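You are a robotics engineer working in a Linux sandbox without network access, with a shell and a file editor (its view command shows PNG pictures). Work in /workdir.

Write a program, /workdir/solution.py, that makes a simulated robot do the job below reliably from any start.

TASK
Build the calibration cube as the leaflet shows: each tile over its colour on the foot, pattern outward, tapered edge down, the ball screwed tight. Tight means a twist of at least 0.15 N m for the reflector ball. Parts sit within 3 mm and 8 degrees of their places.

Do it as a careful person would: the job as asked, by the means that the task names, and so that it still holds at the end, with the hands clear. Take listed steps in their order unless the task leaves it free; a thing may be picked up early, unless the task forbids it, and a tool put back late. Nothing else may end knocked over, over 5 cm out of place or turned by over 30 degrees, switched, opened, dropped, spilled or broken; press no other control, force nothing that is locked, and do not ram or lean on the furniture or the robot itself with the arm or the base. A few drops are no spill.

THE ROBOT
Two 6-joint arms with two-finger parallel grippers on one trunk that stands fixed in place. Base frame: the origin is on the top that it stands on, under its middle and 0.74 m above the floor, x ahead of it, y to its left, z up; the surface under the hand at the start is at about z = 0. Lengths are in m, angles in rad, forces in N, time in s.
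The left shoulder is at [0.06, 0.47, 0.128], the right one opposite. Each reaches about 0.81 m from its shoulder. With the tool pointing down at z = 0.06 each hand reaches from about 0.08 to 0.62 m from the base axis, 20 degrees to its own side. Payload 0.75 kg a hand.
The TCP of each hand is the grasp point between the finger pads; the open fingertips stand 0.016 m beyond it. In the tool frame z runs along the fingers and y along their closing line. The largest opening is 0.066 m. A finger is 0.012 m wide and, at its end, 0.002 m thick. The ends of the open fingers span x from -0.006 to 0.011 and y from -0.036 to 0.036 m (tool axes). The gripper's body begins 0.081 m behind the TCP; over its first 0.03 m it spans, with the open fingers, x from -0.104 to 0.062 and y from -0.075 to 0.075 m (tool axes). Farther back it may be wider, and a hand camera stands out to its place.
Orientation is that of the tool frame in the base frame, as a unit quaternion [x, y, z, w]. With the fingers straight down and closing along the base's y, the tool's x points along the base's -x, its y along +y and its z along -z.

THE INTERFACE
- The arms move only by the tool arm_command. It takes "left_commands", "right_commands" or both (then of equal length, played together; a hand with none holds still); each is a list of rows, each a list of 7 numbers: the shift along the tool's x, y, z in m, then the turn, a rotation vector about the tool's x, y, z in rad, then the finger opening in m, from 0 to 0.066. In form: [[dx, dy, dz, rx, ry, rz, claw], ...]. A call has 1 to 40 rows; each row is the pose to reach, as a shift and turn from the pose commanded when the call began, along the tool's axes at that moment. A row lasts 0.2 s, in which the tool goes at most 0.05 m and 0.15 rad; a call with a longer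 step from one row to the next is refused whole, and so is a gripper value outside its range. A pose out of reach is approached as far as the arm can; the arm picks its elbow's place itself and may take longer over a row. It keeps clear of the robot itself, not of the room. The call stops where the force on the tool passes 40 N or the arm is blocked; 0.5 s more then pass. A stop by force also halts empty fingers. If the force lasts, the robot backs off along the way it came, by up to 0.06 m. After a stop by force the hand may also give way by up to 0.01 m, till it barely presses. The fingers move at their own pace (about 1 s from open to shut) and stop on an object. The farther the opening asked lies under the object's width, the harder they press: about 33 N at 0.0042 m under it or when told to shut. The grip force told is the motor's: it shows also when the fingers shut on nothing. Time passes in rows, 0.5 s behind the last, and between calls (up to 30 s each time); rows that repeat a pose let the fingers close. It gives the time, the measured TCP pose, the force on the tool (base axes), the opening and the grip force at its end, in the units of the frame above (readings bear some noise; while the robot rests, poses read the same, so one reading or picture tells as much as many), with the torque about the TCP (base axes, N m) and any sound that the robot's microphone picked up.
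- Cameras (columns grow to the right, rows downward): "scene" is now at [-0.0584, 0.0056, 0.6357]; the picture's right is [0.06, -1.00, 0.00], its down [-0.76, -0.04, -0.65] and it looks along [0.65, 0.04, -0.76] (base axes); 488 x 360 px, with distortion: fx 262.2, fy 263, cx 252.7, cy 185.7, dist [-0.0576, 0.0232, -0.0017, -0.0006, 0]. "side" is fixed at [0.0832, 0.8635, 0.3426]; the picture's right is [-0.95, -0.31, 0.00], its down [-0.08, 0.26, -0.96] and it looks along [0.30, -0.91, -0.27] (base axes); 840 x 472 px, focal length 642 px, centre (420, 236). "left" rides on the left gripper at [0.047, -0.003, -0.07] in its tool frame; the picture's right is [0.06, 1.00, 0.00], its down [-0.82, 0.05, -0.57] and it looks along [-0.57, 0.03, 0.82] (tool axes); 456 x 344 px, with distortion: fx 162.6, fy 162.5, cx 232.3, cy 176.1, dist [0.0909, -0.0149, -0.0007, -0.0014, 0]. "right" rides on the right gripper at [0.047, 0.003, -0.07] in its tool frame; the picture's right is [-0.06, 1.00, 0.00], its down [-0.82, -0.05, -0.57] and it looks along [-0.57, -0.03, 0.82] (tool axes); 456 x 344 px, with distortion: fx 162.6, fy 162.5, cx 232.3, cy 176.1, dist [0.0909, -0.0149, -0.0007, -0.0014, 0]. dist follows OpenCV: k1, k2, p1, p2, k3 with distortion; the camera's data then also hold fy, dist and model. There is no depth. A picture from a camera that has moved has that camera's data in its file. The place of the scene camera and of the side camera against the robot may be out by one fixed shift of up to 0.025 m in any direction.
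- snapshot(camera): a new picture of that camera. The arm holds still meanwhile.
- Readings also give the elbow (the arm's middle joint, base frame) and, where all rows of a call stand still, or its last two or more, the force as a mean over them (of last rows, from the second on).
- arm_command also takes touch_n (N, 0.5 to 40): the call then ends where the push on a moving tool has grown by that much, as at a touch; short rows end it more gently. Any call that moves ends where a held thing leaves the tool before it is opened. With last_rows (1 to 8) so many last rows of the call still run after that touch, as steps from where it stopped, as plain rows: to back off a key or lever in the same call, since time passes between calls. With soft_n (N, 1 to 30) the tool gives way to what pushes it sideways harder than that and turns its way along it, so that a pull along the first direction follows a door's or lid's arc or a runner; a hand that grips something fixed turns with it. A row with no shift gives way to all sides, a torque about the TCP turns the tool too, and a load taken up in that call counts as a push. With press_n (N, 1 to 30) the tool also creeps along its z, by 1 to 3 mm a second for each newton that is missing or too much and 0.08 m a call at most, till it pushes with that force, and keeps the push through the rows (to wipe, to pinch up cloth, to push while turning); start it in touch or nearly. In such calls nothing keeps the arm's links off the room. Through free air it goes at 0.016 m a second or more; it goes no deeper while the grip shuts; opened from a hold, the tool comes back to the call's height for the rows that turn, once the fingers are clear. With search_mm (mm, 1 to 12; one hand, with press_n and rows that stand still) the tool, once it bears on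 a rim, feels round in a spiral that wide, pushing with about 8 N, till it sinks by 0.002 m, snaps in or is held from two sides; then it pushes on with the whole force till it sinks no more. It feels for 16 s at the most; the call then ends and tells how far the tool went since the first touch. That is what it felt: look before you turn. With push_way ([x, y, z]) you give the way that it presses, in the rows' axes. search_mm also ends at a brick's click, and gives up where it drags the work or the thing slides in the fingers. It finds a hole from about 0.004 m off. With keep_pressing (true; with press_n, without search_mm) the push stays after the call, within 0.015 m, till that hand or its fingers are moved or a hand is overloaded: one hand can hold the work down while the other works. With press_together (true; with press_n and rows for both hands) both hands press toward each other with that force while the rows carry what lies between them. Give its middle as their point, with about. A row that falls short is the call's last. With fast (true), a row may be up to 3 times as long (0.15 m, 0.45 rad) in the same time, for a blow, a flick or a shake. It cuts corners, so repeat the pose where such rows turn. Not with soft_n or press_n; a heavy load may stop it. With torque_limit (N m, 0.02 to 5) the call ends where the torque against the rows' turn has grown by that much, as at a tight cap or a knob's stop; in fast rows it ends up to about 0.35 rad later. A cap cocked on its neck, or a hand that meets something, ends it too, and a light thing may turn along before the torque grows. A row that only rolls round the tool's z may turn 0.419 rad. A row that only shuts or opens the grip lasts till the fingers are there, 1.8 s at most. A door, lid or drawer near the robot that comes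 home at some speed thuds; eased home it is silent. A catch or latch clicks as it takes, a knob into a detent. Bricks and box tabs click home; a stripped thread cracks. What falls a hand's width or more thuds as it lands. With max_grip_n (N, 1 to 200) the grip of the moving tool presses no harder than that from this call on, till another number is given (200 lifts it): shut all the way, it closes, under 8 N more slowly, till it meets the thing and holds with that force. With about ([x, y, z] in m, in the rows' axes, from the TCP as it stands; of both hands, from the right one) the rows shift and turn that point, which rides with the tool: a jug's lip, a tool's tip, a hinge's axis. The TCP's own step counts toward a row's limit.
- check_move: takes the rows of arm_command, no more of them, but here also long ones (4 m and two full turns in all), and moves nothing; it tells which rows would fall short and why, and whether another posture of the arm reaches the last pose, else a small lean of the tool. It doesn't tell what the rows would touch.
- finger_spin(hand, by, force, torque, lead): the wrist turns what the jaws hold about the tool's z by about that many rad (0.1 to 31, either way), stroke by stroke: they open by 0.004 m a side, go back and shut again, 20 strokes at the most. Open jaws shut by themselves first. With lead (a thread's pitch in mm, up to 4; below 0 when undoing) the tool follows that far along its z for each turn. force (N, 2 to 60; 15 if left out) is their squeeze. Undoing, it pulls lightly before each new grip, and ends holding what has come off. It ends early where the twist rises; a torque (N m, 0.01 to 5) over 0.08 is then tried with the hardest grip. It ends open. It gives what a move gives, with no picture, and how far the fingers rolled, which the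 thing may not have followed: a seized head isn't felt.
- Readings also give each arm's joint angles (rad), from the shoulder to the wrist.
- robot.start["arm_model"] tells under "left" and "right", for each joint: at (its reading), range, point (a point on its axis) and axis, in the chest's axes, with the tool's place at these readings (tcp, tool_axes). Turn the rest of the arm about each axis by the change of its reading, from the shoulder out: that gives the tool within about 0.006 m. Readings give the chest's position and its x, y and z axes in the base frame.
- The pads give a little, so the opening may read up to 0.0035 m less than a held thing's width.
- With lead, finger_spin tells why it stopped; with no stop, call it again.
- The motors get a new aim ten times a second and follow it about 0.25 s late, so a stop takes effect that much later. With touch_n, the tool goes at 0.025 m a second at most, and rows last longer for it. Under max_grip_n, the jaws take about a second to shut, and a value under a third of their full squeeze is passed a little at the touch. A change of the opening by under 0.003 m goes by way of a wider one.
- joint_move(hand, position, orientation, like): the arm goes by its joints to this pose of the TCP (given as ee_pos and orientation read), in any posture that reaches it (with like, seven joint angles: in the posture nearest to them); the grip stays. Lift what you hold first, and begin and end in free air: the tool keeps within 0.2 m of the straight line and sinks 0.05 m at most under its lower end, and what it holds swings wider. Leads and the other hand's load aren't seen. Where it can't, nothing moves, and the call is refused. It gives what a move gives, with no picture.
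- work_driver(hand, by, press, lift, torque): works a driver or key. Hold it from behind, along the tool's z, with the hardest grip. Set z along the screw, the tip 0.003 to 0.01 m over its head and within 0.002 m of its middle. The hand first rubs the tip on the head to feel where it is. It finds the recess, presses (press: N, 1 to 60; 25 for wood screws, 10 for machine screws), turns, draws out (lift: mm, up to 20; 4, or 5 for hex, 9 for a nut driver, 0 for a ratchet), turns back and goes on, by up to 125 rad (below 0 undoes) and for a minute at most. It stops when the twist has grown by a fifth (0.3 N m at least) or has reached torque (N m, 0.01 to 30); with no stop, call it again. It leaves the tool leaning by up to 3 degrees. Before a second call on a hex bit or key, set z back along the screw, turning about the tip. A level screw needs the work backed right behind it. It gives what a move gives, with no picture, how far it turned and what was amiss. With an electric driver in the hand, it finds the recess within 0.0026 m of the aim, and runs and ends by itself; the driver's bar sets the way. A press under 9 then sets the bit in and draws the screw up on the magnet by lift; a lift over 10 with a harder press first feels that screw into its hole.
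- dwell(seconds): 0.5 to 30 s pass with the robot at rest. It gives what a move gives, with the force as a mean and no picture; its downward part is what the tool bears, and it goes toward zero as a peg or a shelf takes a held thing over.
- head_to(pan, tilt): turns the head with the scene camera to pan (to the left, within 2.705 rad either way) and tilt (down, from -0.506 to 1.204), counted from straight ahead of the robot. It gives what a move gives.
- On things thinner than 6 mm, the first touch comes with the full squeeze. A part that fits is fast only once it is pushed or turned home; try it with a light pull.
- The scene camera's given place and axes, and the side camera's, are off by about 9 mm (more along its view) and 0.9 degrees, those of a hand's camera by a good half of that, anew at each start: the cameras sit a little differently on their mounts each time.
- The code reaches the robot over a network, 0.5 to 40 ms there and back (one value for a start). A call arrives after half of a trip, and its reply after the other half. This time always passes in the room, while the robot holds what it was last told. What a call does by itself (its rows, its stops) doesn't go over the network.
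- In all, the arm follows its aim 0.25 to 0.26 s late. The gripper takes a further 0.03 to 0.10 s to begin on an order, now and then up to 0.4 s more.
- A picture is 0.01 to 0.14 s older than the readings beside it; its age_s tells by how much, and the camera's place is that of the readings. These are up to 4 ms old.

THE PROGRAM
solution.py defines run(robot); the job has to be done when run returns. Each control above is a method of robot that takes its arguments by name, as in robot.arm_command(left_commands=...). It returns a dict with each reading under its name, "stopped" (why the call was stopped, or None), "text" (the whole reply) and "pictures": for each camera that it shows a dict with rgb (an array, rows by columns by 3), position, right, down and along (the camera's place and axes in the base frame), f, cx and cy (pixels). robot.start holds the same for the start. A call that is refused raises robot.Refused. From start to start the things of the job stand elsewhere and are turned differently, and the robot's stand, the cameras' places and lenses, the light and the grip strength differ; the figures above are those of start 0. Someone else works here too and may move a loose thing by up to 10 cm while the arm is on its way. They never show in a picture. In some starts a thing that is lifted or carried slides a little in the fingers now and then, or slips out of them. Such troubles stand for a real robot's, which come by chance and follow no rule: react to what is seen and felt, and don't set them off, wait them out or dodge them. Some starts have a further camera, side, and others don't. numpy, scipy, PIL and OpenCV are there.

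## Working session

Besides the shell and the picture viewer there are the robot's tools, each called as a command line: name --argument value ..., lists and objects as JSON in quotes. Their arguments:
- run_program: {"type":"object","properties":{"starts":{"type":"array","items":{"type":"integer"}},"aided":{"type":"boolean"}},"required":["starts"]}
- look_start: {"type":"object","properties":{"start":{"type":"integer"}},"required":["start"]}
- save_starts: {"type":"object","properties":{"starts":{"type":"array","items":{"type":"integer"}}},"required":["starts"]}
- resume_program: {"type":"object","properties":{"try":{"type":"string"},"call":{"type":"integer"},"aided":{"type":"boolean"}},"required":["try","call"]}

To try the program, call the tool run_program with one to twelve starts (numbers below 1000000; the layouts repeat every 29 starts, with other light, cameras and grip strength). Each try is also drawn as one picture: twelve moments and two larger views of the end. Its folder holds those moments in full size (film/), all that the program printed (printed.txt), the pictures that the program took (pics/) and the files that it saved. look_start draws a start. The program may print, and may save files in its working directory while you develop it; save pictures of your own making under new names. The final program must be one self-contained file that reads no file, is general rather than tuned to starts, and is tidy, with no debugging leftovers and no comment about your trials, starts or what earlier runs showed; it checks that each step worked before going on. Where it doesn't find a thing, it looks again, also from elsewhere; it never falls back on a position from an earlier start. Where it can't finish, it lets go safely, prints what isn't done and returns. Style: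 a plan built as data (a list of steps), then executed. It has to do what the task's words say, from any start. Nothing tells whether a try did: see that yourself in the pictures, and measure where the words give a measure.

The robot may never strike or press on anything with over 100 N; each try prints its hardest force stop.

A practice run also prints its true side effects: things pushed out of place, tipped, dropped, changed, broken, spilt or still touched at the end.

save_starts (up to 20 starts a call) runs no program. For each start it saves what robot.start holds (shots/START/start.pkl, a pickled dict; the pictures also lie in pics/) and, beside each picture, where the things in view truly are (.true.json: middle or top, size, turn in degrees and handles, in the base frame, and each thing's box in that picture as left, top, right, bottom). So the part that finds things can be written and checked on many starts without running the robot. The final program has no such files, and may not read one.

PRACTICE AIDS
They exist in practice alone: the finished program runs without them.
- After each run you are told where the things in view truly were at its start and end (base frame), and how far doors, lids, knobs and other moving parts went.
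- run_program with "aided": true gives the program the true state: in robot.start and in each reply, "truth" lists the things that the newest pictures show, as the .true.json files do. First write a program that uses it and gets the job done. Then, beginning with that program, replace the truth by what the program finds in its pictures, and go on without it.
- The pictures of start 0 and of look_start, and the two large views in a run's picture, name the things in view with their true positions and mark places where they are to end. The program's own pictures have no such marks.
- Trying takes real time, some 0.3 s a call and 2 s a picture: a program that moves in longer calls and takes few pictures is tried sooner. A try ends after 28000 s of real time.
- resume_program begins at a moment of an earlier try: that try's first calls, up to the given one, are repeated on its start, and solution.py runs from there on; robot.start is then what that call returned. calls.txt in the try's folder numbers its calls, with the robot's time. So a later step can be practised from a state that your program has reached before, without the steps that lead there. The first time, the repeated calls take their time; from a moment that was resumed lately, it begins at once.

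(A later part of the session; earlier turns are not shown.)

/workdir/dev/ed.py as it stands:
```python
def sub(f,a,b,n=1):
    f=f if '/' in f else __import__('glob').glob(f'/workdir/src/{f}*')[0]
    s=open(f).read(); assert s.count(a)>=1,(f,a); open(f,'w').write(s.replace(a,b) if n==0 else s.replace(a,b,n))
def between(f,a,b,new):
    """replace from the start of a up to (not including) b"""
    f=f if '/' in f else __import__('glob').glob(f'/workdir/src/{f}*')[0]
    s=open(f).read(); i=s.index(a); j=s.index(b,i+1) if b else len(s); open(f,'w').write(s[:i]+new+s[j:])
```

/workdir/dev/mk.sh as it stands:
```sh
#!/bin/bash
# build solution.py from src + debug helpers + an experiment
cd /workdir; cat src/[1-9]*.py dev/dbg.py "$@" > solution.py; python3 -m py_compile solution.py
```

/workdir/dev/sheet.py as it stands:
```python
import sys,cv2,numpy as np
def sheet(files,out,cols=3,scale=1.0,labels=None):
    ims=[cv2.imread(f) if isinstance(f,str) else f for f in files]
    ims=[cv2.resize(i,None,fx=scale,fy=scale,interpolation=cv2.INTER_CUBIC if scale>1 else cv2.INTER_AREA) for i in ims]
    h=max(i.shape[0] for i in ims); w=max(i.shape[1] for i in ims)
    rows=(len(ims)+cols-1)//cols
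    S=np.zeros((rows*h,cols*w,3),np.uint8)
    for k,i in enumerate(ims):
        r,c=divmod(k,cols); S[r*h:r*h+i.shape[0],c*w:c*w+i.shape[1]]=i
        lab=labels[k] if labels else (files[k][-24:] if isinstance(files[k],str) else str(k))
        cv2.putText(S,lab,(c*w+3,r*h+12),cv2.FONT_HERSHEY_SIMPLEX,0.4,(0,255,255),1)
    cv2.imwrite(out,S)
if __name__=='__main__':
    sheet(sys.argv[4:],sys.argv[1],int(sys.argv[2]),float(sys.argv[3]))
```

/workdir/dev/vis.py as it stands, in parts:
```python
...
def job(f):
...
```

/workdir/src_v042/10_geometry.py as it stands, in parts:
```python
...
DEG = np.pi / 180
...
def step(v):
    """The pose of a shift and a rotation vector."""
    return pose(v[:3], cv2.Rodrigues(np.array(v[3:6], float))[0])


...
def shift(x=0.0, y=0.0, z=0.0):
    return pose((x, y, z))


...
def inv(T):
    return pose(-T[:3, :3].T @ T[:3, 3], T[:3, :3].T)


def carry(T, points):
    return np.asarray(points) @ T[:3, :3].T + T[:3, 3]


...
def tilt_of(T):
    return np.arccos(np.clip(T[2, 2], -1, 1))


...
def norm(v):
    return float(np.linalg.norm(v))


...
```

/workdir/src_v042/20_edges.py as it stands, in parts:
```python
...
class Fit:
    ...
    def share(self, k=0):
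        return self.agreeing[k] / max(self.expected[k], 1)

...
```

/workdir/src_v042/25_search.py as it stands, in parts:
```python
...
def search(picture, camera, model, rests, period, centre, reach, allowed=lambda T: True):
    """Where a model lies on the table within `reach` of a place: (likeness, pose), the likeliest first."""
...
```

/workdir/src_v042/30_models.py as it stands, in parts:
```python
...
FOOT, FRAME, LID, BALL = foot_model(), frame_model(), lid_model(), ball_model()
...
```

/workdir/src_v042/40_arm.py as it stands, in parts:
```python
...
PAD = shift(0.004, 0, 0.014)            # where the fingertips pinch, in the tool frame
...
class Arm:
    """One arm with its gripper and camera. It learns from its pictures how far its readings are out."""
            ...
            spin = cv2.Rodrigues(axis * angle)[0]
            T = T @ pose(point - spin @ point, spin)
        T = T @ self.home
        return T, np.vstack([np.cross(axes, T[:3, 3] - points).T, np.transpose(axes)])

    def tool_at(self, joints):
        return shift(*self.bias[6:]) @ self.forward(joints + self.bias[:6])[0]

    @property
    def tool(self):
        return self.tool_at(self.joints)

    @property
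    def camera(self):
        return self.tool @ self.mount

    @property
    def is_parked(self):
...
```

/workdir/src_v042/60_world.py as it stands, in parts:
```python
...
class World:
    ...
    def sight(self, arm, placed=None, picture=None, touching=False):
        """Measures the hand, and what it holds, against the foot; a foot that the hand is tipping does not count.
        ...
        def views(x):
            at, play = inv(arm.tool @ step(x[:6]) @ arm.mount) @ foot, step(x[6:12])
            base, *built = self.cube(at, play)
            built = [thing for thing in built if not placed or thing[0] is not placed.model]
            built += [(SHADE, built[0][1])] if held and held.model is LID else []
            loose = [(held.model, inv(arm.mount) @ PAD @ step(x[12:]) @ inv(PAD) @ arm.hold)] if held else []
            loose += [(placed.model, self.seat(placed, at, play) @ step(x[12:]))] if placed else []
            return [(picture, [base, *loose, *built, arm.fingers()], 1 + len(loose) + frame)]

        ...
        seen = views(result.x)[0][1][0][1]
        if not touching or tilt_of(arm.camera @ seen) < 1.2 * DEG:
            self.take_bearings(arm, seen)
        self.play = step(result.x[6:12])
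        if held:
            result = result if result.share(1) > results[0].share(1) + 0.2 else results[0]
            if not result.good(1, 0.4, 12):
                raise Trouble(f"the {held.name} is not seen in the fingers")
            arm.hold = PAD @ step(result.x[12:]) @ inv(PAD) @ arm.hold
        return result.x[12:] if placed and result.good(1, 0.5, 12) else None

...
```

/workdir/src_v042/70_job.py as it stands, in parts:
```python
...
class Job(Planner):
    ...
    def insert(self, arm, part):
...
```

View /workdir/runs/042_start148/film.png

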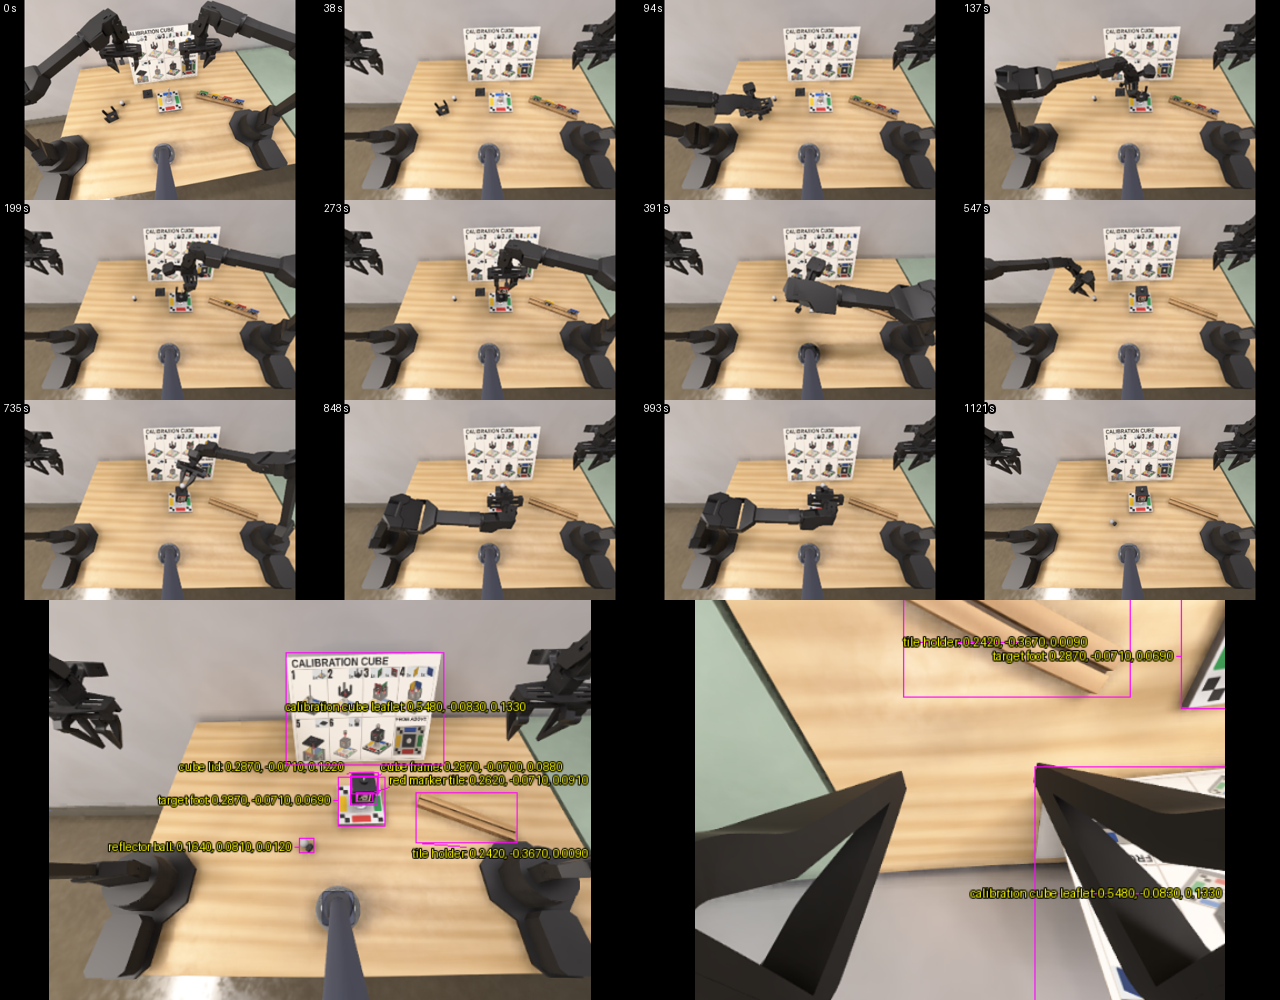

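```bash
cd /workdir; dev/mk.sh; python3 - <<'E'
import glob,sys,cv2
sys.path.insert(0,'dev')
from sheet import sheet
fs=sorted(glob.glob('runs/042_start148/pics/*.png'))
import re
fs=[f for f in fs if 235<=int(f.split('/')[-1][:3])<=345]
print([f.split('/')[-1] for f in fs])
sheet([cv2.imread(f) for f in fs[:42]],'view/a.png',7,0.55)
E
```

```text
['235_left.png', '241_left.png', '243_left.png', '245_left.png', '247_left.png', '249_left.png', '252_left.png', '254_left.png', '256_left.png', '258_left.png', '263_left.png', '265_left.png', '268_left.png', '270_left.png', '276_left.png', '278_left.png', '280_left.png', '283_left.png', '285_left.png', '287_left.png', '289_left.png', '291_left.png', '296_left.png', '299_left.png', '304_scene.png', '306_right.png', '308_right.png', '310_right.png', '312_right.png', '321_right.png', '324_right.png', '328_right.png', '331_right.png', '333_right.png', '335_right.png', '337_right.png', '339_right.png', '342_right.png']
```

run_program --starts '[148,147,120]' --aided true

```text
start 148: the program ran to its end; ended at 861 s after 364 calls; force stops 0; side effects: none; picture: runs/043_start148/film.png
truly, at the start (base frame, m): cube frame middle [0.243, 0.256, 0.028], turned -70.0 degrees; red marker tile middle [0.233, -0.397, 0.031], turned -116.0 degrees; green marker tile middle [0.291, -0.278, 0.031], turned -116.0 degrees; blue marker tile middle [0.204, -0.456, 0.031], turned -116.0 degrees; yellow marker tile middle [0.262, -0.337, 0.031], turned -116.0 degrees; cube lid middle [0.363, 0.046, 0.009], turned 1.0 degrees; reflector ball middle [0.313, 0.197, 0.019], turned -164.0 degrees; target foot middle [0.288, -0.072, 0.069], turned -90.0 degrees; tile holder middle [0.248, -0.367, 0.009],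 turned -116.0 degrees; calibration cube leaflet middle [0.548, -0.083, 0.133], turned -89.0 degrees
truly, at the end (base frame, m): cube frame middle [0.288, -0.072, 0.088], turned -179.0 degrees; red marker tile middle [0.263, -0.072, 0.091], turned -88.0 degrees; green marker tile middle [0.289, -0.097, 0.091], turned 1.0 degrees; blue marker tile middle [0.313, -0.071, 0.091], turned 91.0 degrees; yellow marker tile middle [0.288, -0.046, 0.091], turned -179.0 degrees; cube lid middle [0.288, -0.071, 0.122], turned 3.0 degrees; reflector ball middle [0.288, -0.072, 0.15], turned 92.0 degrees; tile holder middle [0.242, -0.365, 0.009], turned -116.0 degrees; target foot middle [0.288, -0.072, 0.069], turned -90.0 degrees; calibration cube leaflet middle [0.548, -0.083, 0.133], turned -89.0 degrees
Could not set the ball on the rod: the ball is no longer before the fingers.
The cube is built.

start 147: the program ran to its end; ended at 840 s after 362 calls; force stops 0; side effects: none; picture: runs/043_start147/film.png
truly, at the start (base frame, m): cube frame middle [0.203, 0.13, 0.028], turned -122.0 degrees; red marker tile middle [0.211, -0.316, 0.031], turned -71.0 degrees; green marker tile middle [0.168, -0.191, 0.031], turned -71.0 degrees; blue marker tile middle [0.232, -0.379, 0.031], turned -71.0 degrees; yellow marker tile middle [0.19, -0.254, 0.031], turned -71.0 degrees; cube lid middle [0.308, 0.211, 0.009], turned -124.0 degrees; reflector ball middle [0.063, 0.215, 0.019], turned -106.0 degrees; calibration cube leaflet middle [0.489, -0.147, 0.133], turned -90.0 degrees; target foot middle [0.238, -0.022, 0.069], turned -90.0 degrees; tile holder middle [0.2, -0.285, 0.009], turned -71.0 degrees
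truly, at the end (base frame, m): cube frame middle [0.238, -0.022, 0.088], turned -90.0 degrees; red marker tile middle [0.213, -0.023, 0.091], turned -90.0 degrees; green marker tile middle [0.238, -0.047, 0.091], turned 0.0 degrees; blue marker tile middle [0.264, -0.022, 0.091], turned 90.0 degrees; yellow marker tile middle [0.238, 0.003, 0.091], turned -180.0 degrees; cube lid middle [0.238, -0.022, 0.122], turned -180.0 degrees; reflector ball middle [0.238, -0.022, 0.15], turned -10.0 degrees; tile holder middle [0.195, -0.287, 0.009], turned -71.0 degrees; calibration cube leaflet middle [0.489, -0.147, 0.133], turned -90.0 degrees
The cube is built.

start 120: the program ran to its end; ended at 871 s after 366 calls; force stops 0; side effects: none; picture: runs/043_start120/film.png
truly, at the start (base frame, m): cube frame middle [0.302, 0.106, 0.028], turned -167.0 degrees; red marker tile middle [0.295, -0.336, 0.031], turned -95.0 degrees; green marker tile middle [0.307, -0.205, 0.031], turned -95.0 degrees; blue marker tile middle [0.289, -0.402, 0.031], turned -95.0 degrees; yellow marker tile middle [0.301, -0.271, 0.031], turned -95.0 degrees; cube lid middle [0.173, 0.195, 0.009], turned -41.0 degrees; reflector ball middle [0.365, 0.226, 0.019], turned 111.0 degrees; target foot middle [0.338, -0.072, 0.069], turned -90.0 degrees; tile holder middle [0.298, -0.303, 0.009], turned -95.0 degrees; calibration cube leaflet middle [0.593, 0.02, 0.133], turned -91.0 degrees
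truly, at the end (base frame, m): cube frame middle [0.338, -0.072, 0.088], turned -178.0 degrees; red marker tile middle [0.313, -0.073, 0.091], turned -88.0 degrees; green marker tile middle [0.339, -0.097, 0.091], turned 2.0 degrees; blue marker tile middle [0.363, -0.071, 0.091], turned 92.0 degrees; yellow marker tile middle [0.337, -0.047, 0.091], turned -178.0 degrees; cube lid middle [0.338, -0.072, 0.122], turned -87.0 degrees; reflector ball middle [0.338, -0.072, 0.15], turned -4.0 degrees; tile holder middle [0.291, -0.303, 0.009], turned -95.0 degrees; target foot middle [0.338, -0.072, 0.069], turned -90.0 degrees
Could not put the lid on: the lid is no longer before the fingers.
The cube is built.
```

View /workdir/view/a.png

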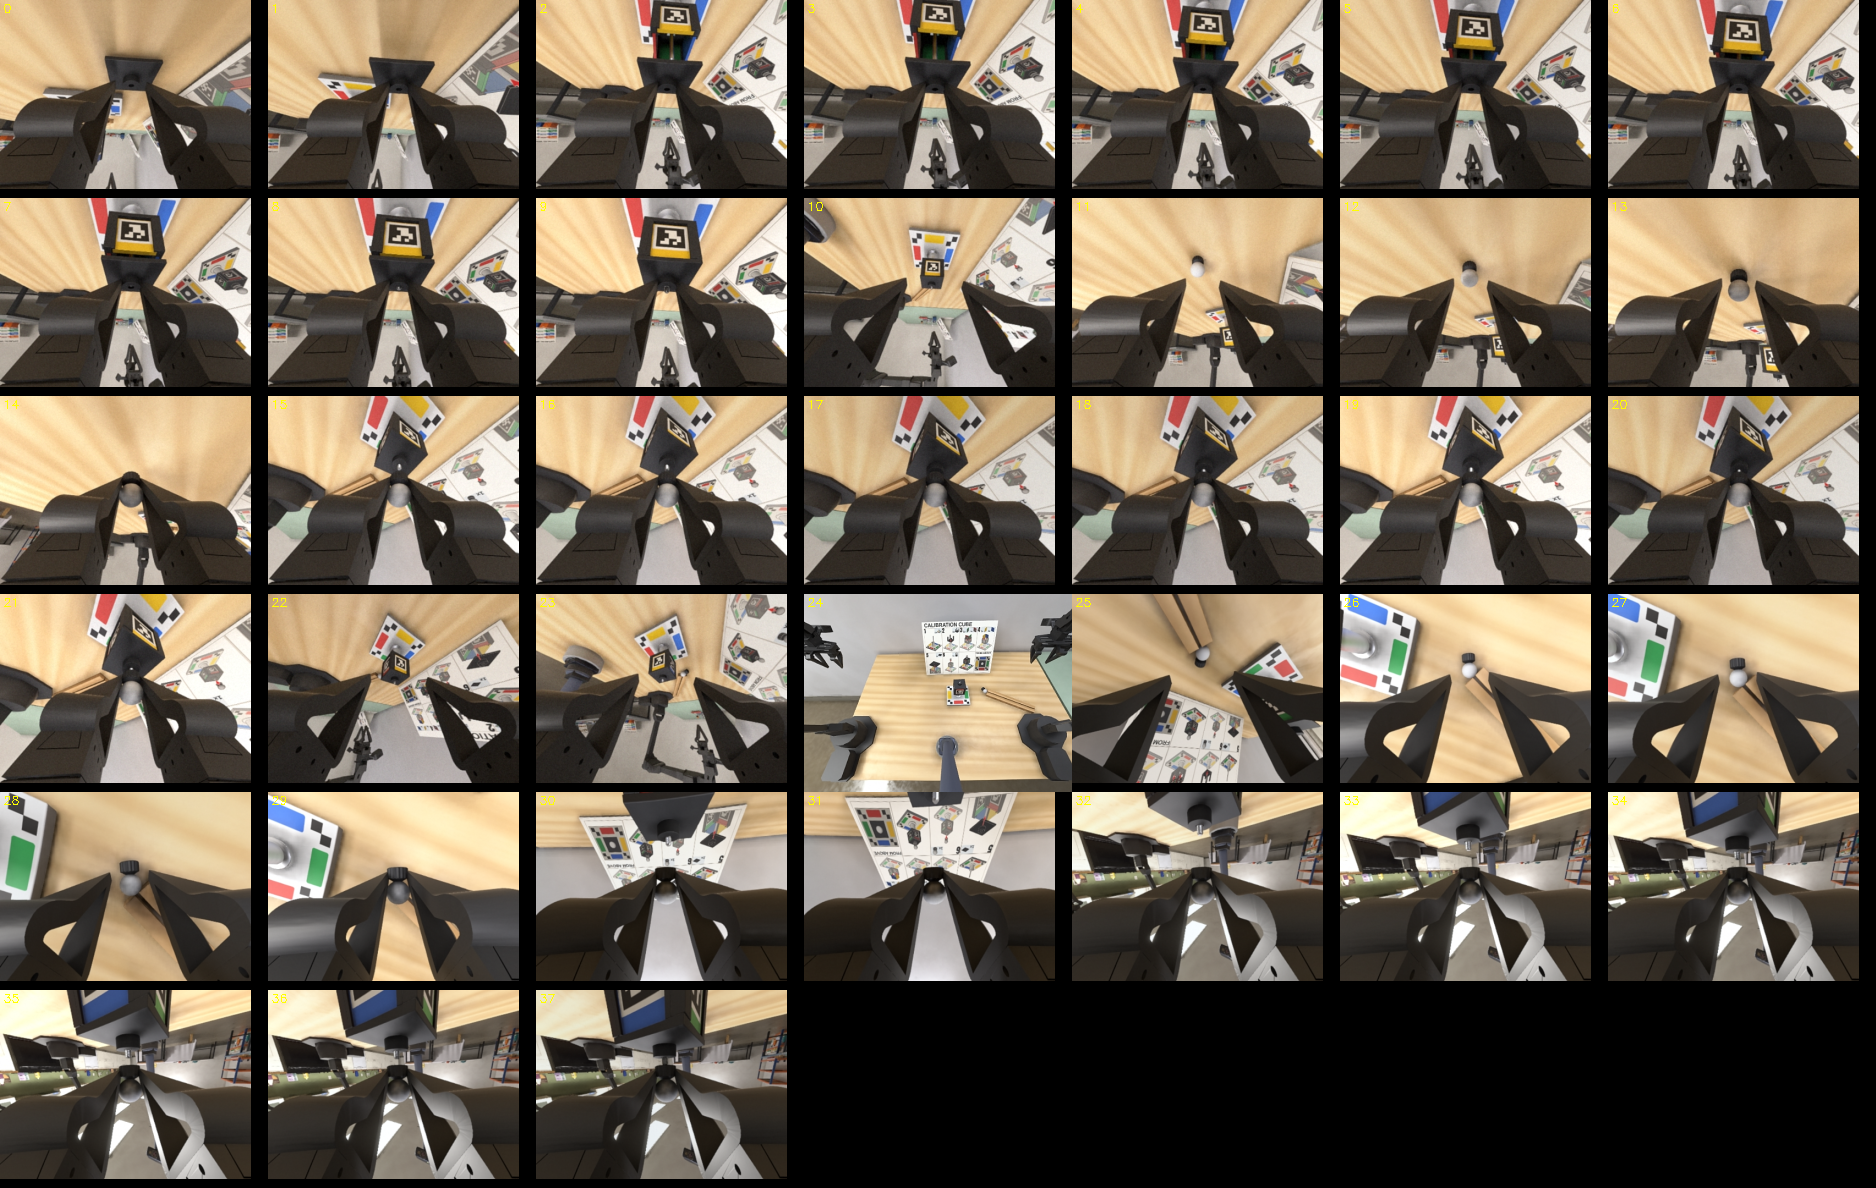

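```bash
cd /workdir; cp view/solution_v042.py solution.py; for r in 043_start148 043_start147 043_start120; do echo "#### $r"; awk '/===== 7/{f=1} /===== 8/{f=0} f' runs/$r/log.txt | grep -E "bring|fit|TRUTH (refl|target)|TROUBLE|choose|is_seated|recover|measure|take|check" | cut -c1-170; done
```

```text
#### 043_start148
[ 217   566]   choose ball left  cost 1 [ -1.    0.   22.1   0.  160.   -0. ] lean 20 slant 20
[ 219   572]      measure s088 ball 1 1.0 [-2.7 -1.   0.2  0.2 -1.3  0.7] mid [303.4 191.   19.2] tilt 1
[ 220   576]       TRUTH reflector ball [0.258, 0.21, 0.019] yaw -166.0 tilt 0
[ 221   576]      measure s089 ball 1 0
[ 221   576]   TROUBLE in take the ball is no longer before the fingers
[ 221   576] recover
[ 226   585]      fit s090 51/51 [-2.9 -1.2  0.2  0.1  0.1 -3.2]
[ 228   597]      measure s091 ball 3 0.29 [ 0.1 -0.9  0.  -0.   0.1 -1. ] mid [281.9 532.9  12.3] tilt 85
[ 228   597]      measure s091 ball 21 0.35 [  2.   -1.  -10.4  12.  -19.9   3. ] mid [281.9 533.1  16.5] tilt 64
[ 230   603]      measure s092 ball 4 0
[ 230   603]      measure s092 ball 28 0.26 [ -5.    2.6  -2.1 -22.9  -0.5   2. ] mid [324.1 559.7  17.2] tilt 88
[ 232   609]      measure s093 ball 3 1.0 [-1.3 -0.3 -0.2 -0.4  0.6 -0.5] mid [248.2 203.9  18.8] tilt 1
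[ 232   609]   choose ball left  cost 1 [ -1.    0.   22.1   0.  160.   -0. ] lean 20 slant 19
[ 234   619]      measure s094 ball 1 1.0 [ 1.  -1.   0.2  0.7 -1.4  0.8] mid [248.8 202.7  19. ] tilt 1
[ 236   623]      measure s095 ball 1 1.0 [-0.4 -0.1  0.4  0.4 -0.4  0. ] mid [248.2 202.4  19.4] tilt 1
[ 238   627]      measure s096 ball 1 0.97 [-0.3  0.1 -0.   0.1 -0.2  0. ] mid [247.9 202.5  19.3] tilt 2
[ 241   637]   take ball F [0.2, 0.0, 0.5] Mz 0.0 w 20.3
[ 242   641]       TRUTH reflector ball [0.257, 0.212, 0.04] yaw -165.0 tilt 0
[ 243   642]       TRUTH reflector ball [0.256, 0.217, 0.068] yaw -165.0 tilt 1
[ 244   642]      measure s097 ball 27 0.94 [-0.1  0.1 -0.2  0.2 -0.7 -0. ] mid [246.3 209.5  67.9] tilt 3
[ 244   642]   check_hold True [ -1.2   0.   22.4   0.  159.9  -0. ]
[ 245   647]       TRUTH reflector ball [0.287, -0.065, 0.18] yaw 109.0 tilt 3
[ 246   647]      fit s098 198/200 44/51 123/125 [ 1.4  0.6  0.4  0.   0.1 -0. ] [ 0.3  0.2  0.  -0.2 -0.   1.6] [ 1.4 -0.1 -1.2  0.  -0.1 -0. ]
[ 247   651]       TRUTH reflector ball [0.289, -0.073, 0.171] yaw 109.0 tilt 2
[ 248   651]      fit s099 190/191 41/50 147/147 [-0.3  0.1  0.1  0.1  0.   0. ] [ 0.3  0.2  0.2 -0.2 -0.1  1.7] [-0.1  0.   0.1 -0.  -0.   0. ]
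[ 248   651]   bring 18.0  seen [ 0.2  0.  14.3  0.4 -0.1  0. ] F [-0.3, 0.9, -0.7] Mz 0.0 w 19.9
[ 249   656]       TRUTH reflector ball [0.288, -0.073, 0.158] yaw 108.0 tilt 3
[ 250   656]      fit s100 207/210 41/48 155/155 [ 0.1  0.2 -0.3  0.1  0.  -0. ] [ 0.3  0.3  0.1 -0.2 -0.2  1.6] [-0.1 -0.   0.1 -0.  -0.  -0. ]
[ 250   656]   bring 7.0  seen [-0.3  0.3  1.5  0.7  0.3 -0.3] F [-0.3, -0.6, -0.2] Mz 0.01 w 19.9
[ 252   660]      fit s101 208/211 41/49 149/149 [-0.3  0.2  0.2  0.1 -0.1 -0.1] [ 0.3  0.2 -0.1 -0.3 -0.3  1.7] [ 0.4 -0.  -0.2 -0.  -0.   0. ]
[ 252   660]   bring -3.0 guided seen [-0.7  0.8 -0.   0.  -0.1  0. ] F [-4.5, 7.3, -0.3] Mz -0.03 w 20.3
[ 257   670]      fit s102 181/181 32/35 53/53 [ 0.8  0.2  0.   0.1 -0.1  0.1] [ 0.2  0.1  0.3 -0.  -0.2  2. ] [-0.3  0.5 -0.6  0.1 -0.4  0. ]
[ 257   670]   is_seated ball True
#### 043_start147
[ 226   576]   choose ball left  cost 0.2 [  -1.5    0.    21.3 -179.3    0.    15.7] lean 10 slant 10
[ 228   582]      measure s091 ball 1 0.93 [-1.3  2.8 -0.2 -0.3  1.4 -0.6] mid [ 62.9 212.7  18.8] tilt 1
[ 230   586]      measure s092 ball 1 0.96 [ 0.9 -0.6  0.3 -0.5  0.2  0. ] mid [ 63.9 212.2  19.2] tilt 2
[ 232   590]      measure s093 ball 1 0.96 [ 0.1  0.2 -0.1 -0.   0.1 -0. ] mid [ 64.1 212.4  19.1] tilt 2
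[ 234   596]   take ball F [0.7, -0.6, 1.0] Mz 0.03 w 20.2
[ 235   600]       TRUTH reflector ball [0.061, 0.216, 0.041] yaw -105.0 tilt 0
[ 236   601]       TRUTH reflector ball [0.06, 0.219, 0.072] yaw -105.0 tilt 1
[ 237   601]      measure s094 ball 27 0.84 [-0.6 -0.  -0.3 -0.   0.7  0. ] mid [ 61.4 217.1  71.4] tilt 3
[ 237   601]   check_hold True [  -1.3    0.    21.6 -179.3    0.    15.6]
[ 238   607]       TRUTH reflector ball [0.238, -0.018, 0.184] yaw 9.0 tilt 3
[ 239   607]      fit s095 247/247 45/52 131/131 [ 0.8 -0.2 -0.9 -0.   0.1 -0. ] [ 0.1 -0.3  0.6 -0.2 -0.2 -0.5] [ 1.1 -0.  -1.3  0.  -0.  -0. ]
[ 240   612]       TRUTH reflector ball [0.239, -0.024, 0.171] yaw 9.0 tilt 3
[ 241   612]      fit s096 249/250 41/51 148/148 [-1.   0.7  0.1  0.  -0.1 -0.1] [ 0.1 -0.2  0.9 -0.3 -0.3 -0.6] [-0.1 -0.   0.2  0.  -0.   0. ]
[ 241   612]   bring 18.0  seen [ 0.2 -0.1 15.5  0.3  0.3  0.1] F [-1.5, 2.3, -1.2] Mz -0.01 w 20.2
[ 242   616]       TRUTH reflector ball [0.238, -0.023, 0.158] yaw 10.0 tilt 3
[ 243   616]      fit s097 265/266 47/53 156/156 [ 0.4  0.   0.   0.  -0.   0. ] [ 0.2 -0.2  0.7 -0.3 -0.3 -0.4] [ 0.  -0.2  0.1 -0.  -0.   0. ]
[ 243   616]   bring 7.0  seen [-0.8  0.7  1.7  0.6  0.2  0. ] F [0.6, -2.1, 0.9] Mz 0.01 w 20.2
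[ 245   621]      fit s098 263/267 47/54 177/177 [-0.6  0.3  0.1  0.2  0.2 -0. ] [-0.1 -0.1  0.8 -0.3 -0.4  0.7] [ 0.3  0.1 -0.2  0.  -0.  -0. ]
[ 245   621]   bring 7.0  seen [-0.6  0.6  1.4  0.5  0.2 -0.1] F [1.4, -3.0, -0.8] Mz 0.0 w 20.2
[ 246   626]       TRUTH reflector ball [0.241, -0.024, 0.164] yaw 12.0 tilt 3
[ 247   626]      fit s099 248/251 45/54 182/182 [-0.6  0.5  0.   0.2  0.2  0. ] [-0.3 -0.1  1.1 -0.4 -0.   0.5] [ 0.  0. -0.  0. -0. -0.]
[ 247   626]   bring 7.0  seen [ 1.9 -0.4  8.   0.  -0.   0.2] F [0.3, -2.2, 0.0] Mz 0.0 w 20.2
[ 248   630]       TRUTH reflector ball [0.238, -0.023, 0.157] yaw 12.0 tilt 0
[ 249   630]      fit s100 262/266 49/55 160/160 [ 0.9  0.5  0.1  0.1 -0.4 -0. ] [ 0.2 -0.   0.6 -0.2 -0.2  0.5] [ 0.7  0.   0.  -0.  -0.   0. ]
[ 249   630]   bring -2.0 guided seen [-0.8  0.7  0.5  0.1  0.2  0.2] F [-1.7, 5.5, 2.8] Mz 0.03 w 20.4
[ 254   640]      fit s101 184/184 18/35 54/54 [ 0.  -1.2  0.5 -0.  -0.   0. ] [ 0.2 -0.2  0.3  0.2 -0.1  0.9] [-0.1  0.2 -0.2  0.3 -0.7  0.1]
[ 254   640]      fit s101 184/184 25/36 54/54 [ 0.1 -1.4  0.5 -0.1 -0.   0. ] [ 0.2 -0.2  0.3  0.3 -0.1  0.9] [-1.5  3.   0.8 -0.7 -1.7 -0.9]
[ 256   645]      fit s102 175/175 22/34 54/54 [ 1.3 -1.1  0.5  0.3  0.2 -0.1] [ 0.2 -0.3  0.1  0.2 -0.1 -0. ] [-0.3  0.2 -1.5 -0.  -0.  -0. ]
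[ 256   645]   is_seated ball True
#### 043_start120
[ 235   617]   choose ball left  cost 2.2 [ -3.1  -1.8  22.4 -39.  145.5  10.4] lean 30 slant 30
[ 238   626]      measure s095 ball 1 0.98 [-2.5 -0.2 -2.1  1.  -1.   1.8] mid [360.7 224.2  16.9] tilt 1
[ 240   630]      measure s096 ball 1 0.97 [ 0.2  0.3  0.5  0.4 -0.5  0. ] mid [360.7 224.4  17.5] tilt 2
[ 242   634]      measure s097 ball 1 0.87 [-0.1  0.2 -0.1  0.1  0.   0.1] mid [360.7 224.5  17.4] tilt 2
[ 244   640]   take ball F [-0.7, 1.6, 2.3] Mz -0.05 w 20.4
[ 245   644]       TRUTH reflector ball [0.363, 0.229, 0.037] yaw 111.0 tilt 1
[ 246   645]       TRUTH reflector ball [0.361, 0.232, 0.062] yaw 111.0 tilt 3
[ 247   645]      measure s098 ball 27 0.87 [ 0.4  0.3  0.   1.5 -1.9 -0.1] mid [357.2 230.7  60.4] tilt 6
[ 247   645]   check_hold True [ -2.9  -1.7  22.2 -39.  145.6  10.4]
[ 248   652]       TRUTH reflector ball [0.347, -0.071, 0.181] yaw 12.0 tilt 3
[ 249   652]      fit s099 62/62 53/73 69/85 [-4.9  4.7  1.   0.  -0.3  0.6] [-0.9  0.7 -0.8  0.2  0.4  1. ] [ 0.2  0.   0.1  0.  -0.7  0. ]
[ 250   656]       TRUTH reflector ball [0.342, -0.072, 0.166] yaw 12.0 tilt 4
[ 251   656]      fit s100 83/84 54/61 110/111 [-1.   0.6  0.6  0.2  0.2  0.1] [-0.   0.1  0.2 -0.2 -0.2  2.6] [ 0.5 -0.1 -0.5 -0.1 -0.1  0. ]
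[ 251   656]   bring 18.0  seen [ 2.6  1.1  9.9  1.   0.  -0.2] F [1.7, -2.0, 0.4] Mz -0.02 w 20.4
[ 252   661]       TRUTH reflector ball [0.338, -0.073, 0.158] yaw 13.0 tilt 4
[ 253   661]      fit s101 109/111 49/56 123/130 [-0.4  0.5  0.4  0.2  0.1 -0.1] [-0.   0.1  0.1 -0.3 -0.2  2.5] [ 0.1 -0.  -0.2 -0.  -0.1  0. ]
[ 253   661]   bring 7.0  seen [-0.7  0.5  1.2  0.6  0.2 -0.1] F [2.8, -5.5, 1.0] Mz 0.01 w 20.4
[ 254   666]       TRUTH reflector ball [0.338, -0.073, 0.164] yaw 13.0 tilt 3
[ 255   666]      fit s102 92/94 45/58 106/115 [-0.3  0.6  0.1  0.1  0.3  0. ] [-0.   0.1  0.2 -0.2 -0.2  2.6] [-0.1  0.   0.1 -0.1 -0.1  0. ]
[ 255   666]   bring 7.0  seen [-0.9 -0.1  6.9 -0.  -0.  -0.1] F [-1.1, 2.8, -1.9] Mz -0.03 w 20.4
[ 257   671]      fit s103 102/104 50/57 113/124 [-0.6  0.4  0.1  0.1  0.1 -0.1] [ 0.   0.1  0.1 -0.3 -0.2  2.6] [-0.   0.   0.  -0.  -0.1  0. ]
[ 257   671]   bring 7.0  seen [-1.1  0.7  6.4  0.2  0.2  0.2] F [-2.0, 5.2, -2.0] Mz 0.01 w 20.4
[ 258   675]       TRUTH reflector ball [0.338, -0.073, 0.157] yaw 13.0 tilt 3
[ 259   675]      fit s104 105/107 48/56 125/134 [-0.2  0.3  0.1  0.1  0.2 -0. ] [-0.   0.1  0.2 -0.3 -0.2  2.6] [ 0.1 -0.  -0.2  0.  -0.   0. ]
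[ 259   675]   bring -2.0 guided seen [-0.5  0.4  0.7 -0.2 -0.1  0.3] F [-1.8, 4.8, -1.8] Mz 0.01 w 20.4
[ 264   684]      fit s105 199/199 26/36 59/59 [-0.8 -0.6  0.4 -0.1 -0.   0. ] [-0.1 -0.1  0.3  0.1 -0.2  2.5] [-0.2  0.4 -0.4 -0.  -0.4  0. ]
[ 264   684]   is_seated ball True
```

```bash
cd /workdir; cat > view/t7.py <<'E'
import sys; sys.path.insert(0,'/workdir/dev')
import vis,re
from vis import *
J=job('runs/043_start148/s100.pkl'); print([t for t in J.truth if 'ball' in t['name']])
ims=[]
for n in (278,283,285,289,291):
    im=cv2.imread(f'runs/042_start148/pics/{n}_left.png')[50:230,160:320]; ims.append((255*(cv2.resize(im,None,fx=3,fy=3,interpolation=cv2.INTER_CUBIC)/255)**.6).astype(np.uint8))
for n in (98,100,101):
    im=cv2.imread(f'runs/043_start148/s{n:03d}.jpg')[50:230,160:320]; ims.append((255*(cv2.resize(im,None,fx=3,fy=3,interpolation=cv2.INTER_CUBIC)/255)**.6).astype(np.uint8))
sheet(ims,'view/a.png',4,0.9)
E
python3 view/t7.py; sed -n 250,275p runs/042_start148/calls.txt | tr '\n' ';'
```

```text
[{'name': 'reflector ball', 'centre': [0.288, -0.073, 0.158], 'size': [0.025, 0.025, 0.038], 'yaw': 108.0, 'tilt': 3, 'foot_top_z': [0.138, 0.178]}]
250 598.5 s arm_command;251 598.6 s snapshot;252 599.8 s arm_command;253 603.7 s arm_command;254 605.0 s arm_command;255 607.8 s arm_command;256 607.8 s snapshot;257 612.5 s arm_command;258 612.5 s snapshot;259 615.3 s dwell;260 618.2 s arm_command;261 622.8 s arm_command;262 623.8 s head_to;263 623.8 s snapshot;264 639.3 s arm_command;265 639.4 s snapshot;266 647.0 s arm_command;267 647.0 s snapshot;268 651.0 s arm_command;269 651.0 s snapshot;270 655.0 s arm_command;271 655.1 s snapshot;272 659.1 s arm_command;273 663.6 s arm_command;274 668.2 s arm_command;275 672.7 s arm_command;
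```

View /workdir/view/a.png

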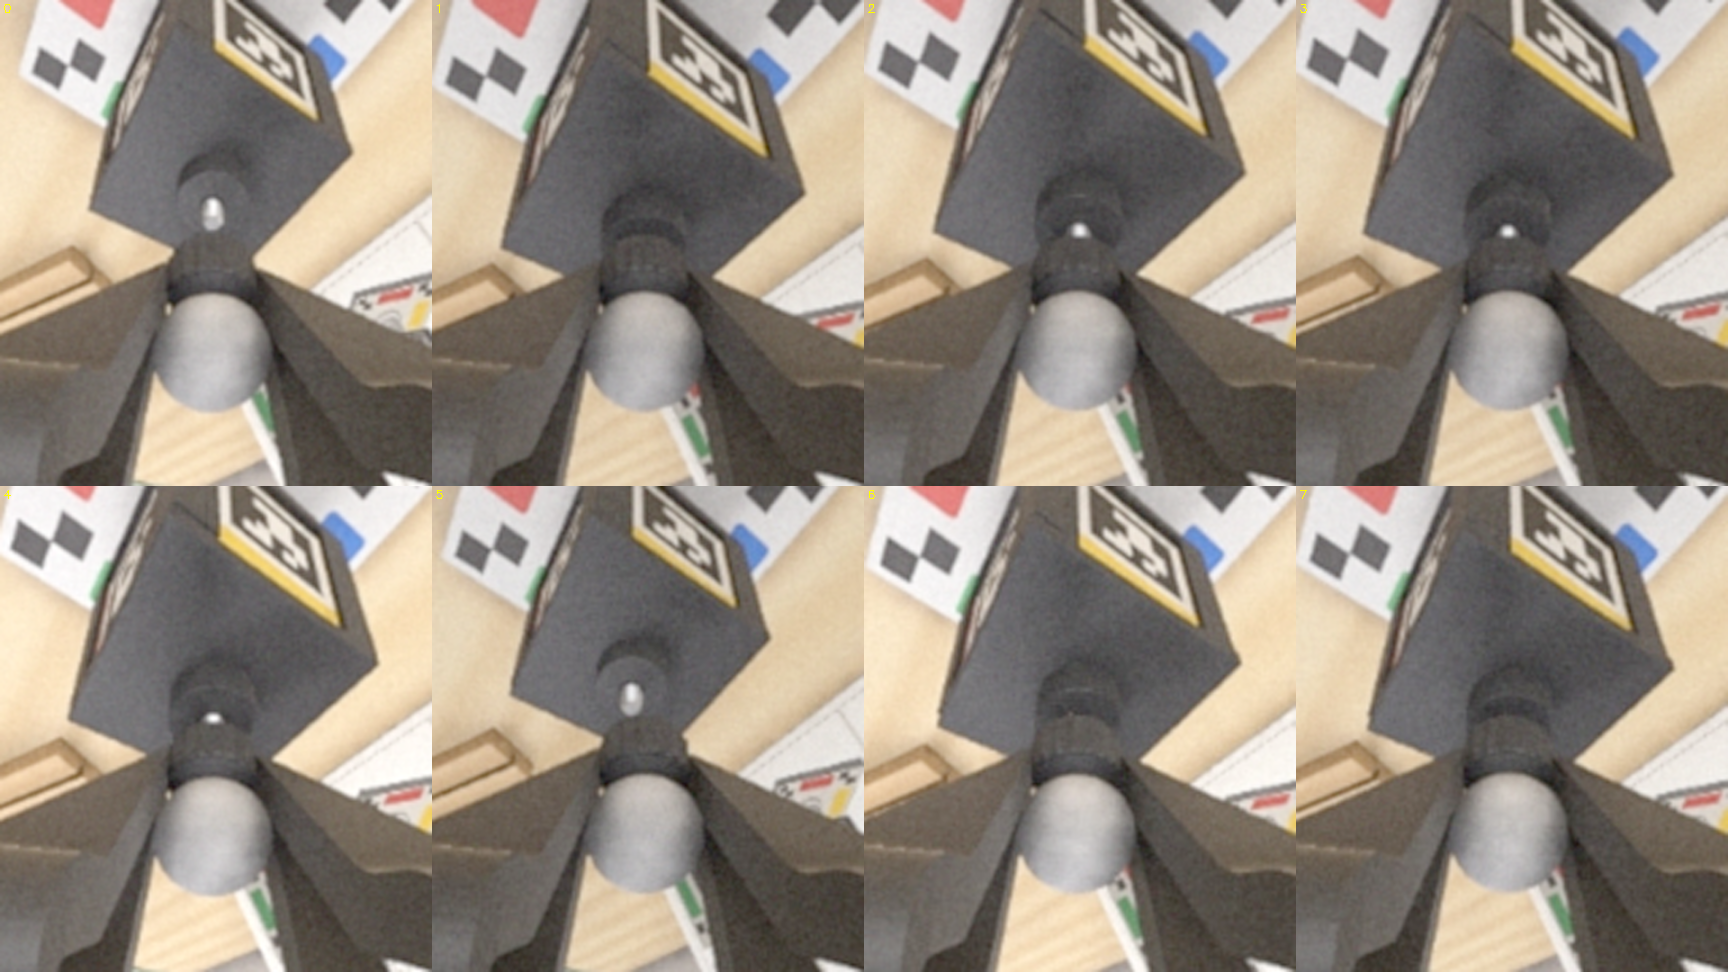

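```bash
cd /workdir; python3 - <<'E'
import sys; sys.path.insert(0,'dev')
from ed import *
sub('60','''            loose = [(held.model, inv(arm.mount) @ PAD @ step(x[12:]) @ inv(PAD) @ arm.hold)] if held else []
''','''            loose = [(held.model, inv(arm.mount) @ arm.slid(x[12:]))] if held else []
''')
sub('60','''arm.hold = PAD @ step(result.x[12:]) @ inv(PAD) @ arm.hold''','''arm.hold = arm.slid(result.x[12:])''')
sub('40','''    @property
    def has_lost(self):''','''    def slid(self, v):
        """The hold after a step of the part between the pads. A globe's size tells too little of its distance, so the
        ball is only followed along its own axis."""
        return self.hold @ shift(z=v[2]) if self.held.model is BALL else PAD @ step(v) @ inv(PAD) @ self.hold

    @property
    def has_lost(self):''')
E
cat > view/t7.py <<'E'
import sys; sys.path.insert(0,'/workdir/dev')
import vis,re
from vis import *
new=Arm.slid; old=lambda s,v: PAD@step(v)@inv(PAD)@s.hold
for run in sys.argv[1:]:
    on=False; names=[]
    for l in open(f'runs/{run}/log.txt'):
        if '=====' in l:
            on='set the ball' in l
            if names: break
        m=re.search(r'fit (s\d+) (\d+/\d+ ){3}',l)
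        if on and m and m[1] not in names: names.append(m[1])
    holds={}; foot=None; res={0:[],1:[]}
    for n in names[:4]:
        for k,f in enumerate((old,new)):
            Arm.slid=f
            J=job(f'runs/{run}/{n}.pkl'); a=J.arm
            if not a.held: break
            if k in holds: a.hold=holds[k]
            out=[]; _f=fit
            def spy(views,*x,**kw):
                r=_f(views,*x,**kw); out.append(r); return r
            vis.fit=spy
            try: J.sight(a,picture=J.pic)
            except Trouble as e: print(e)
            vis.fit=_f; holds[k]=a.hold
            T=a.tool@a.hold; m=carry(T,(0,0,.019))-J.foot[:3,3]
            tr={t['name']:t for t in J.truth}; foot=tr.get('target foot',foot)
            if foot is None or 'reflector ball' not in tr: continue
            e=(m-(np.array(tr['reflector ball']['centre'])-[*foot['centre'][:2],0]))*1000
            u=(a.camera[:3,3]-T[:3,3])[:2]; u/=norm(u)
            res[k].append([e[:2]@u,e[:2]@[-u[1],u[0]],e[2],tr['reflector ball']['tilt']-tilt_of(T)/DEG,out[0].share(1),len(out)])
    if res[0]: print(f'{run:14s}',np.mean(res[0],0).round(1),' ==> ',np.mean(res[1],0).round(1),flush=True)
E
A=$(ls -d runs/0[34]*/ | while read d; do [ -f $d/log.txt ] && grep -q "===== 7" $d/log.txt && basename $d; done | tail -26); set -- $A; echo $#
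OMP_NUM_THREADS=1 python3 view/t7.py ${@:1:13} > view/o1.txt 2>&1 & OMP_NUM_THREADS=1 python3 view/t7.py ${@:14} > view/o2.txt 2>&1; wait; cat view/o1.txt view/o2.txt
```

```text
25
032_start40    [0.5 0.1 0.6 0.2 0.9 1. ]  ==>  [0.4 0.1 0.5 0.2 0.9 1. ]
032_start41    [-0.1  0.4  0.4  1.8  0.9  1. ]  ==>  [0.  0.4 0.6 1.8 0.9 1. ]
032_start44    [ 1.6 -0.4  0.6  1.2  0.8  1. ]  ==>  [ 0.8 -0.3  0.2  1.2  0.7  1.2]
032_start46    [0.7 0.2 0.1 2.7 0.6 1.8]  ==>  [-0.9  0.1 -0.7  2.3  0.5  2. ]
033_start43    [1.  0.6 1.4 1.1 0.7 1. ]  ==>  [0.7 0.6 1.  1.1 0.7 1. ]
033_start45    [0.5 0.1 0.7 0.6 0.9 1. ]  ==>  [0.5 0.1 0.8 0.6 0.9 1. ]
033_start55    [ 1.3 -0.7  1.1  0.3  0.9  1. ]  ==>  [-0.4 -0.7  0.2  0.3  0.4  2. ]
033_start57    [1.3 0.3 0.4 2.5 0.8 1. ]  ==>  [1.2 0.2 0.3 2.4 0.8 1. ]
033_start58    [0.3 0.5 1.2 2.4 0.9 1. ]  ==>  [0.9 0.3 1.8 2.4 0.6 1.8]
033_start64    [0.5 0.6 1.2 0.6 0.8 1. ]  ==>  [0.3 0.5 1.  0.6 0.8 1. ]
034_start55    [ 1.1 -0.5  1.   2.5  0.8  1. ]  ==>  [ 0.4 -0.5  0.5  2.5  0.7  1. ]
034_start58    [0.1 0.6 0.9 0.7 0.9 1. ]  ==>  [0.1 0.5 0.9 0.7 0.9 1. ]
034_start59    [ 1.1 -0.2  1.   1.9  0.8  1. ]  ==>  [ 1.1 -0.2  0.9  1.9  0.8  1. ]
034_start60    [ 1.3 -0.1  1.1  2.2  0.9  1. ]  ==>  [ 0.6 -0.1  0.6  2.1  0.9  1. ]
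034_start61    [ 1.3 -0.2  0.6  0.7  0.9  1. ]  ==>  [ 0.8 -0.3  0.4  0.9  0.9  1. ]
034_start66    [ 1.8 -0.3  0.7  2.   0.7  1. ]  ==>  [ 0.9 -0.5  0.1  1.8  0.6  1.5]
the ball is not seen in the fingers
040_start133   [ 0.7 -0.4 -0.   2.7  0.6  2. ]  ==>  [-0.1 -0.3 -0.5  2.4  0.5  2. ]
040_start33    [ 1.4 -0.3  0.9  3.3  0.8  1. ]  ==>  [-0.1 -0.4  0.1  3.1  0.7  1. ]
040_start39    [ 1.8 -0.2  0.6  5.8  0.6  1.2]  ==>  [ 1.  -0.2  0.2  5.9  0.7  1.2]
040_start55    [ 1.  -0.3  0.8 -0.3  0.8  1. ]  ==>  [-1.2 -0.3 -0.3 -0.3  0.4  2. ]
040_start64    [0.4 0.9 1.1 1.3 0.9 1. ]  ==>  [0.3 0.7 1.  1.4 0.9 1. ]
040_start66    [ 1.6 -0.3  0.8  2.   0.7  1. ]  ==>  [ 0.9 -0.5  0.2  1.9  0.6  1.2]
043_start120   [1.2 0.2 0.2 2.9 0.8 1. ]  ==>  [ 0.5  0.2 -0.2  2.2  0.7  1. ]
043_start147   [2.1 0.2 1.1 2.7 0.9 1. ]  ==>  [0.8 0.1 0.1 2.6 0.7 1.2]
043_start148   [ 1.1 -0.1  0.8  1.4  0.8  1. ]  ==>  [-0.6  0.  -0.4  1.3  0.6  1.2]
```

```bash
cd /workdir; python3 - <<'E'
import glob,sys,cv2,numpy as np
sys.path.insert(0,'dev')
from sheet import sheet
fs=sorted(glob.glob('runs/042_start148/pics/*.png'))
fs=[f for f in fs if 342<=int(f.split('/')[-1][:3])<=420]
print([f.split('/')[-1] for f in fs])
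sheet([(255*(cv2.imread(f)/255)**.7).astype(np.uint8) for f in fs[:24]],'view/a.png',6,0.68)
E
awk '/===== 7/{f=1} /===== 8/{f=0} f' runs/040_start39/log.txt | grep -E "bring|TRUTH (refl|target)|TROUBLE|choose|is_seated|recover|measure|take|check|settle" | cut -c1-150
```

```text
['342_right.png', '347_right.png', '349_right.png', '354_scene.png', '356_right.png', '359_left.png', '362_left.png', '364_left.png', '369_left.png', '371_left.png', '373_left.png', '375_left.png', '377_left.png', '379_left.png', '382_left.png', '384_left.png', '386_left.png', '388_left.png', '390_left.png', '392_left.png', '394_left.png', '396_left.png', '398_left.png', '400_left.png', '403_left.png', '405_left.png', '407_left.png', '409_left.png', '411_left.png', '413_left.png', '415_left.png', '417_left.png', '419_left.png']
[ 219   553]   choose ball left  cost 2.2 [  1.8   3.1  22.4 139.3  80.4 -37.3] lean 30 slant 30
[ 221   560]      measure s089 ball 1 0.87 [ 2.9  1.2 -0.9 -0.8  0.1  0.5] mid [373.3 190.8  18.1] tilt 1
[ 223   564]      measure s090 ball 1 0.87 [ 0.2  0.3  0.4 -0.8  0.4 -0. ] mid [373.6 191.4  18.5] tilt 2
[ 225   568]      measure s091 ball 1 0.82 [ 0.2  0.4  0.1 -0.1 -0.   0. ] mid [373.8 191.8  18.6] tilt 2
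[ 226   572]   settle [-0.7 -0.1  0.1 -0.2  0.1  0.1]
[ 227   573]   take ball F [1.0, -0.6, 0.7] Mz -0.13 w 20.7
[ 228   577]       TRUTH reflector ball [0.346, 0.2, 0.037] yaw 107.0 tilt 1
[ 229   578]       TRUTH reflector ball [0.343, 0.201, 0.062] yaw 108.0 tilt 2
[ 230   578]      measure s092 ball 27 0.78 [-0.5 -0.5  0.6 -3.5  2.6  0.1] mid [367.8 194.5  62. ] tilt 7
[ 230   578]   check_hold True [  1.1   1.7  22.3 142.2  82.  -32.2]
[ 231   584]       TRUTH reflector ball [0.287, -0.067, 0.18] yaw 174.0 tilt 7
[ 233   588]       TRUTH reflector ball [0.29, -0.073, 0.171] yaw 174.0 tilt 6
[ 234   588]   bring 18.0  seen [ 1.9  0.9 14.5  0.5 -0.   0.3] F [-2.1, 5.6, -1.5] Mz -0.01 w 20.7
[ 235   593]       TRUTH reflector ball [0.289, -0.075, 0.16] yaw 174.0 tilt 6
[ 236   593]   bring 7.0  seen [ 0.3 -1.4  3.1  0.1 -0.2  0. ] F [1.9, -6.2, 0.8] Mz 0.03 w 20.7
[ 238   598]   bring 7.0  seen [ 0.1 -0.8  5.   0.2  0.   0. ] F [1.6, -3.8, 1.8] Mz -0.01 w 20.7
[ 240   603]   bring 7.0  seen [0.4 0.2 4.9 0.3 0.1 0. ] F [0.9, -4.3, 1.7] Mz 0.02 w 20.7
[ 241   608]       TRUTH reflector ball [0.288, -0.072, 0.156] yaw 173.0 tilt 0
[ 242   608]   bring -2.1 guided seen [-0.5  2.1 -0.   0.1  0.1  0. ] F [-1.3, 3.3, 2.9] Mz 0.03 w 20.7
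[ 247   617]   is_seated ball True
```

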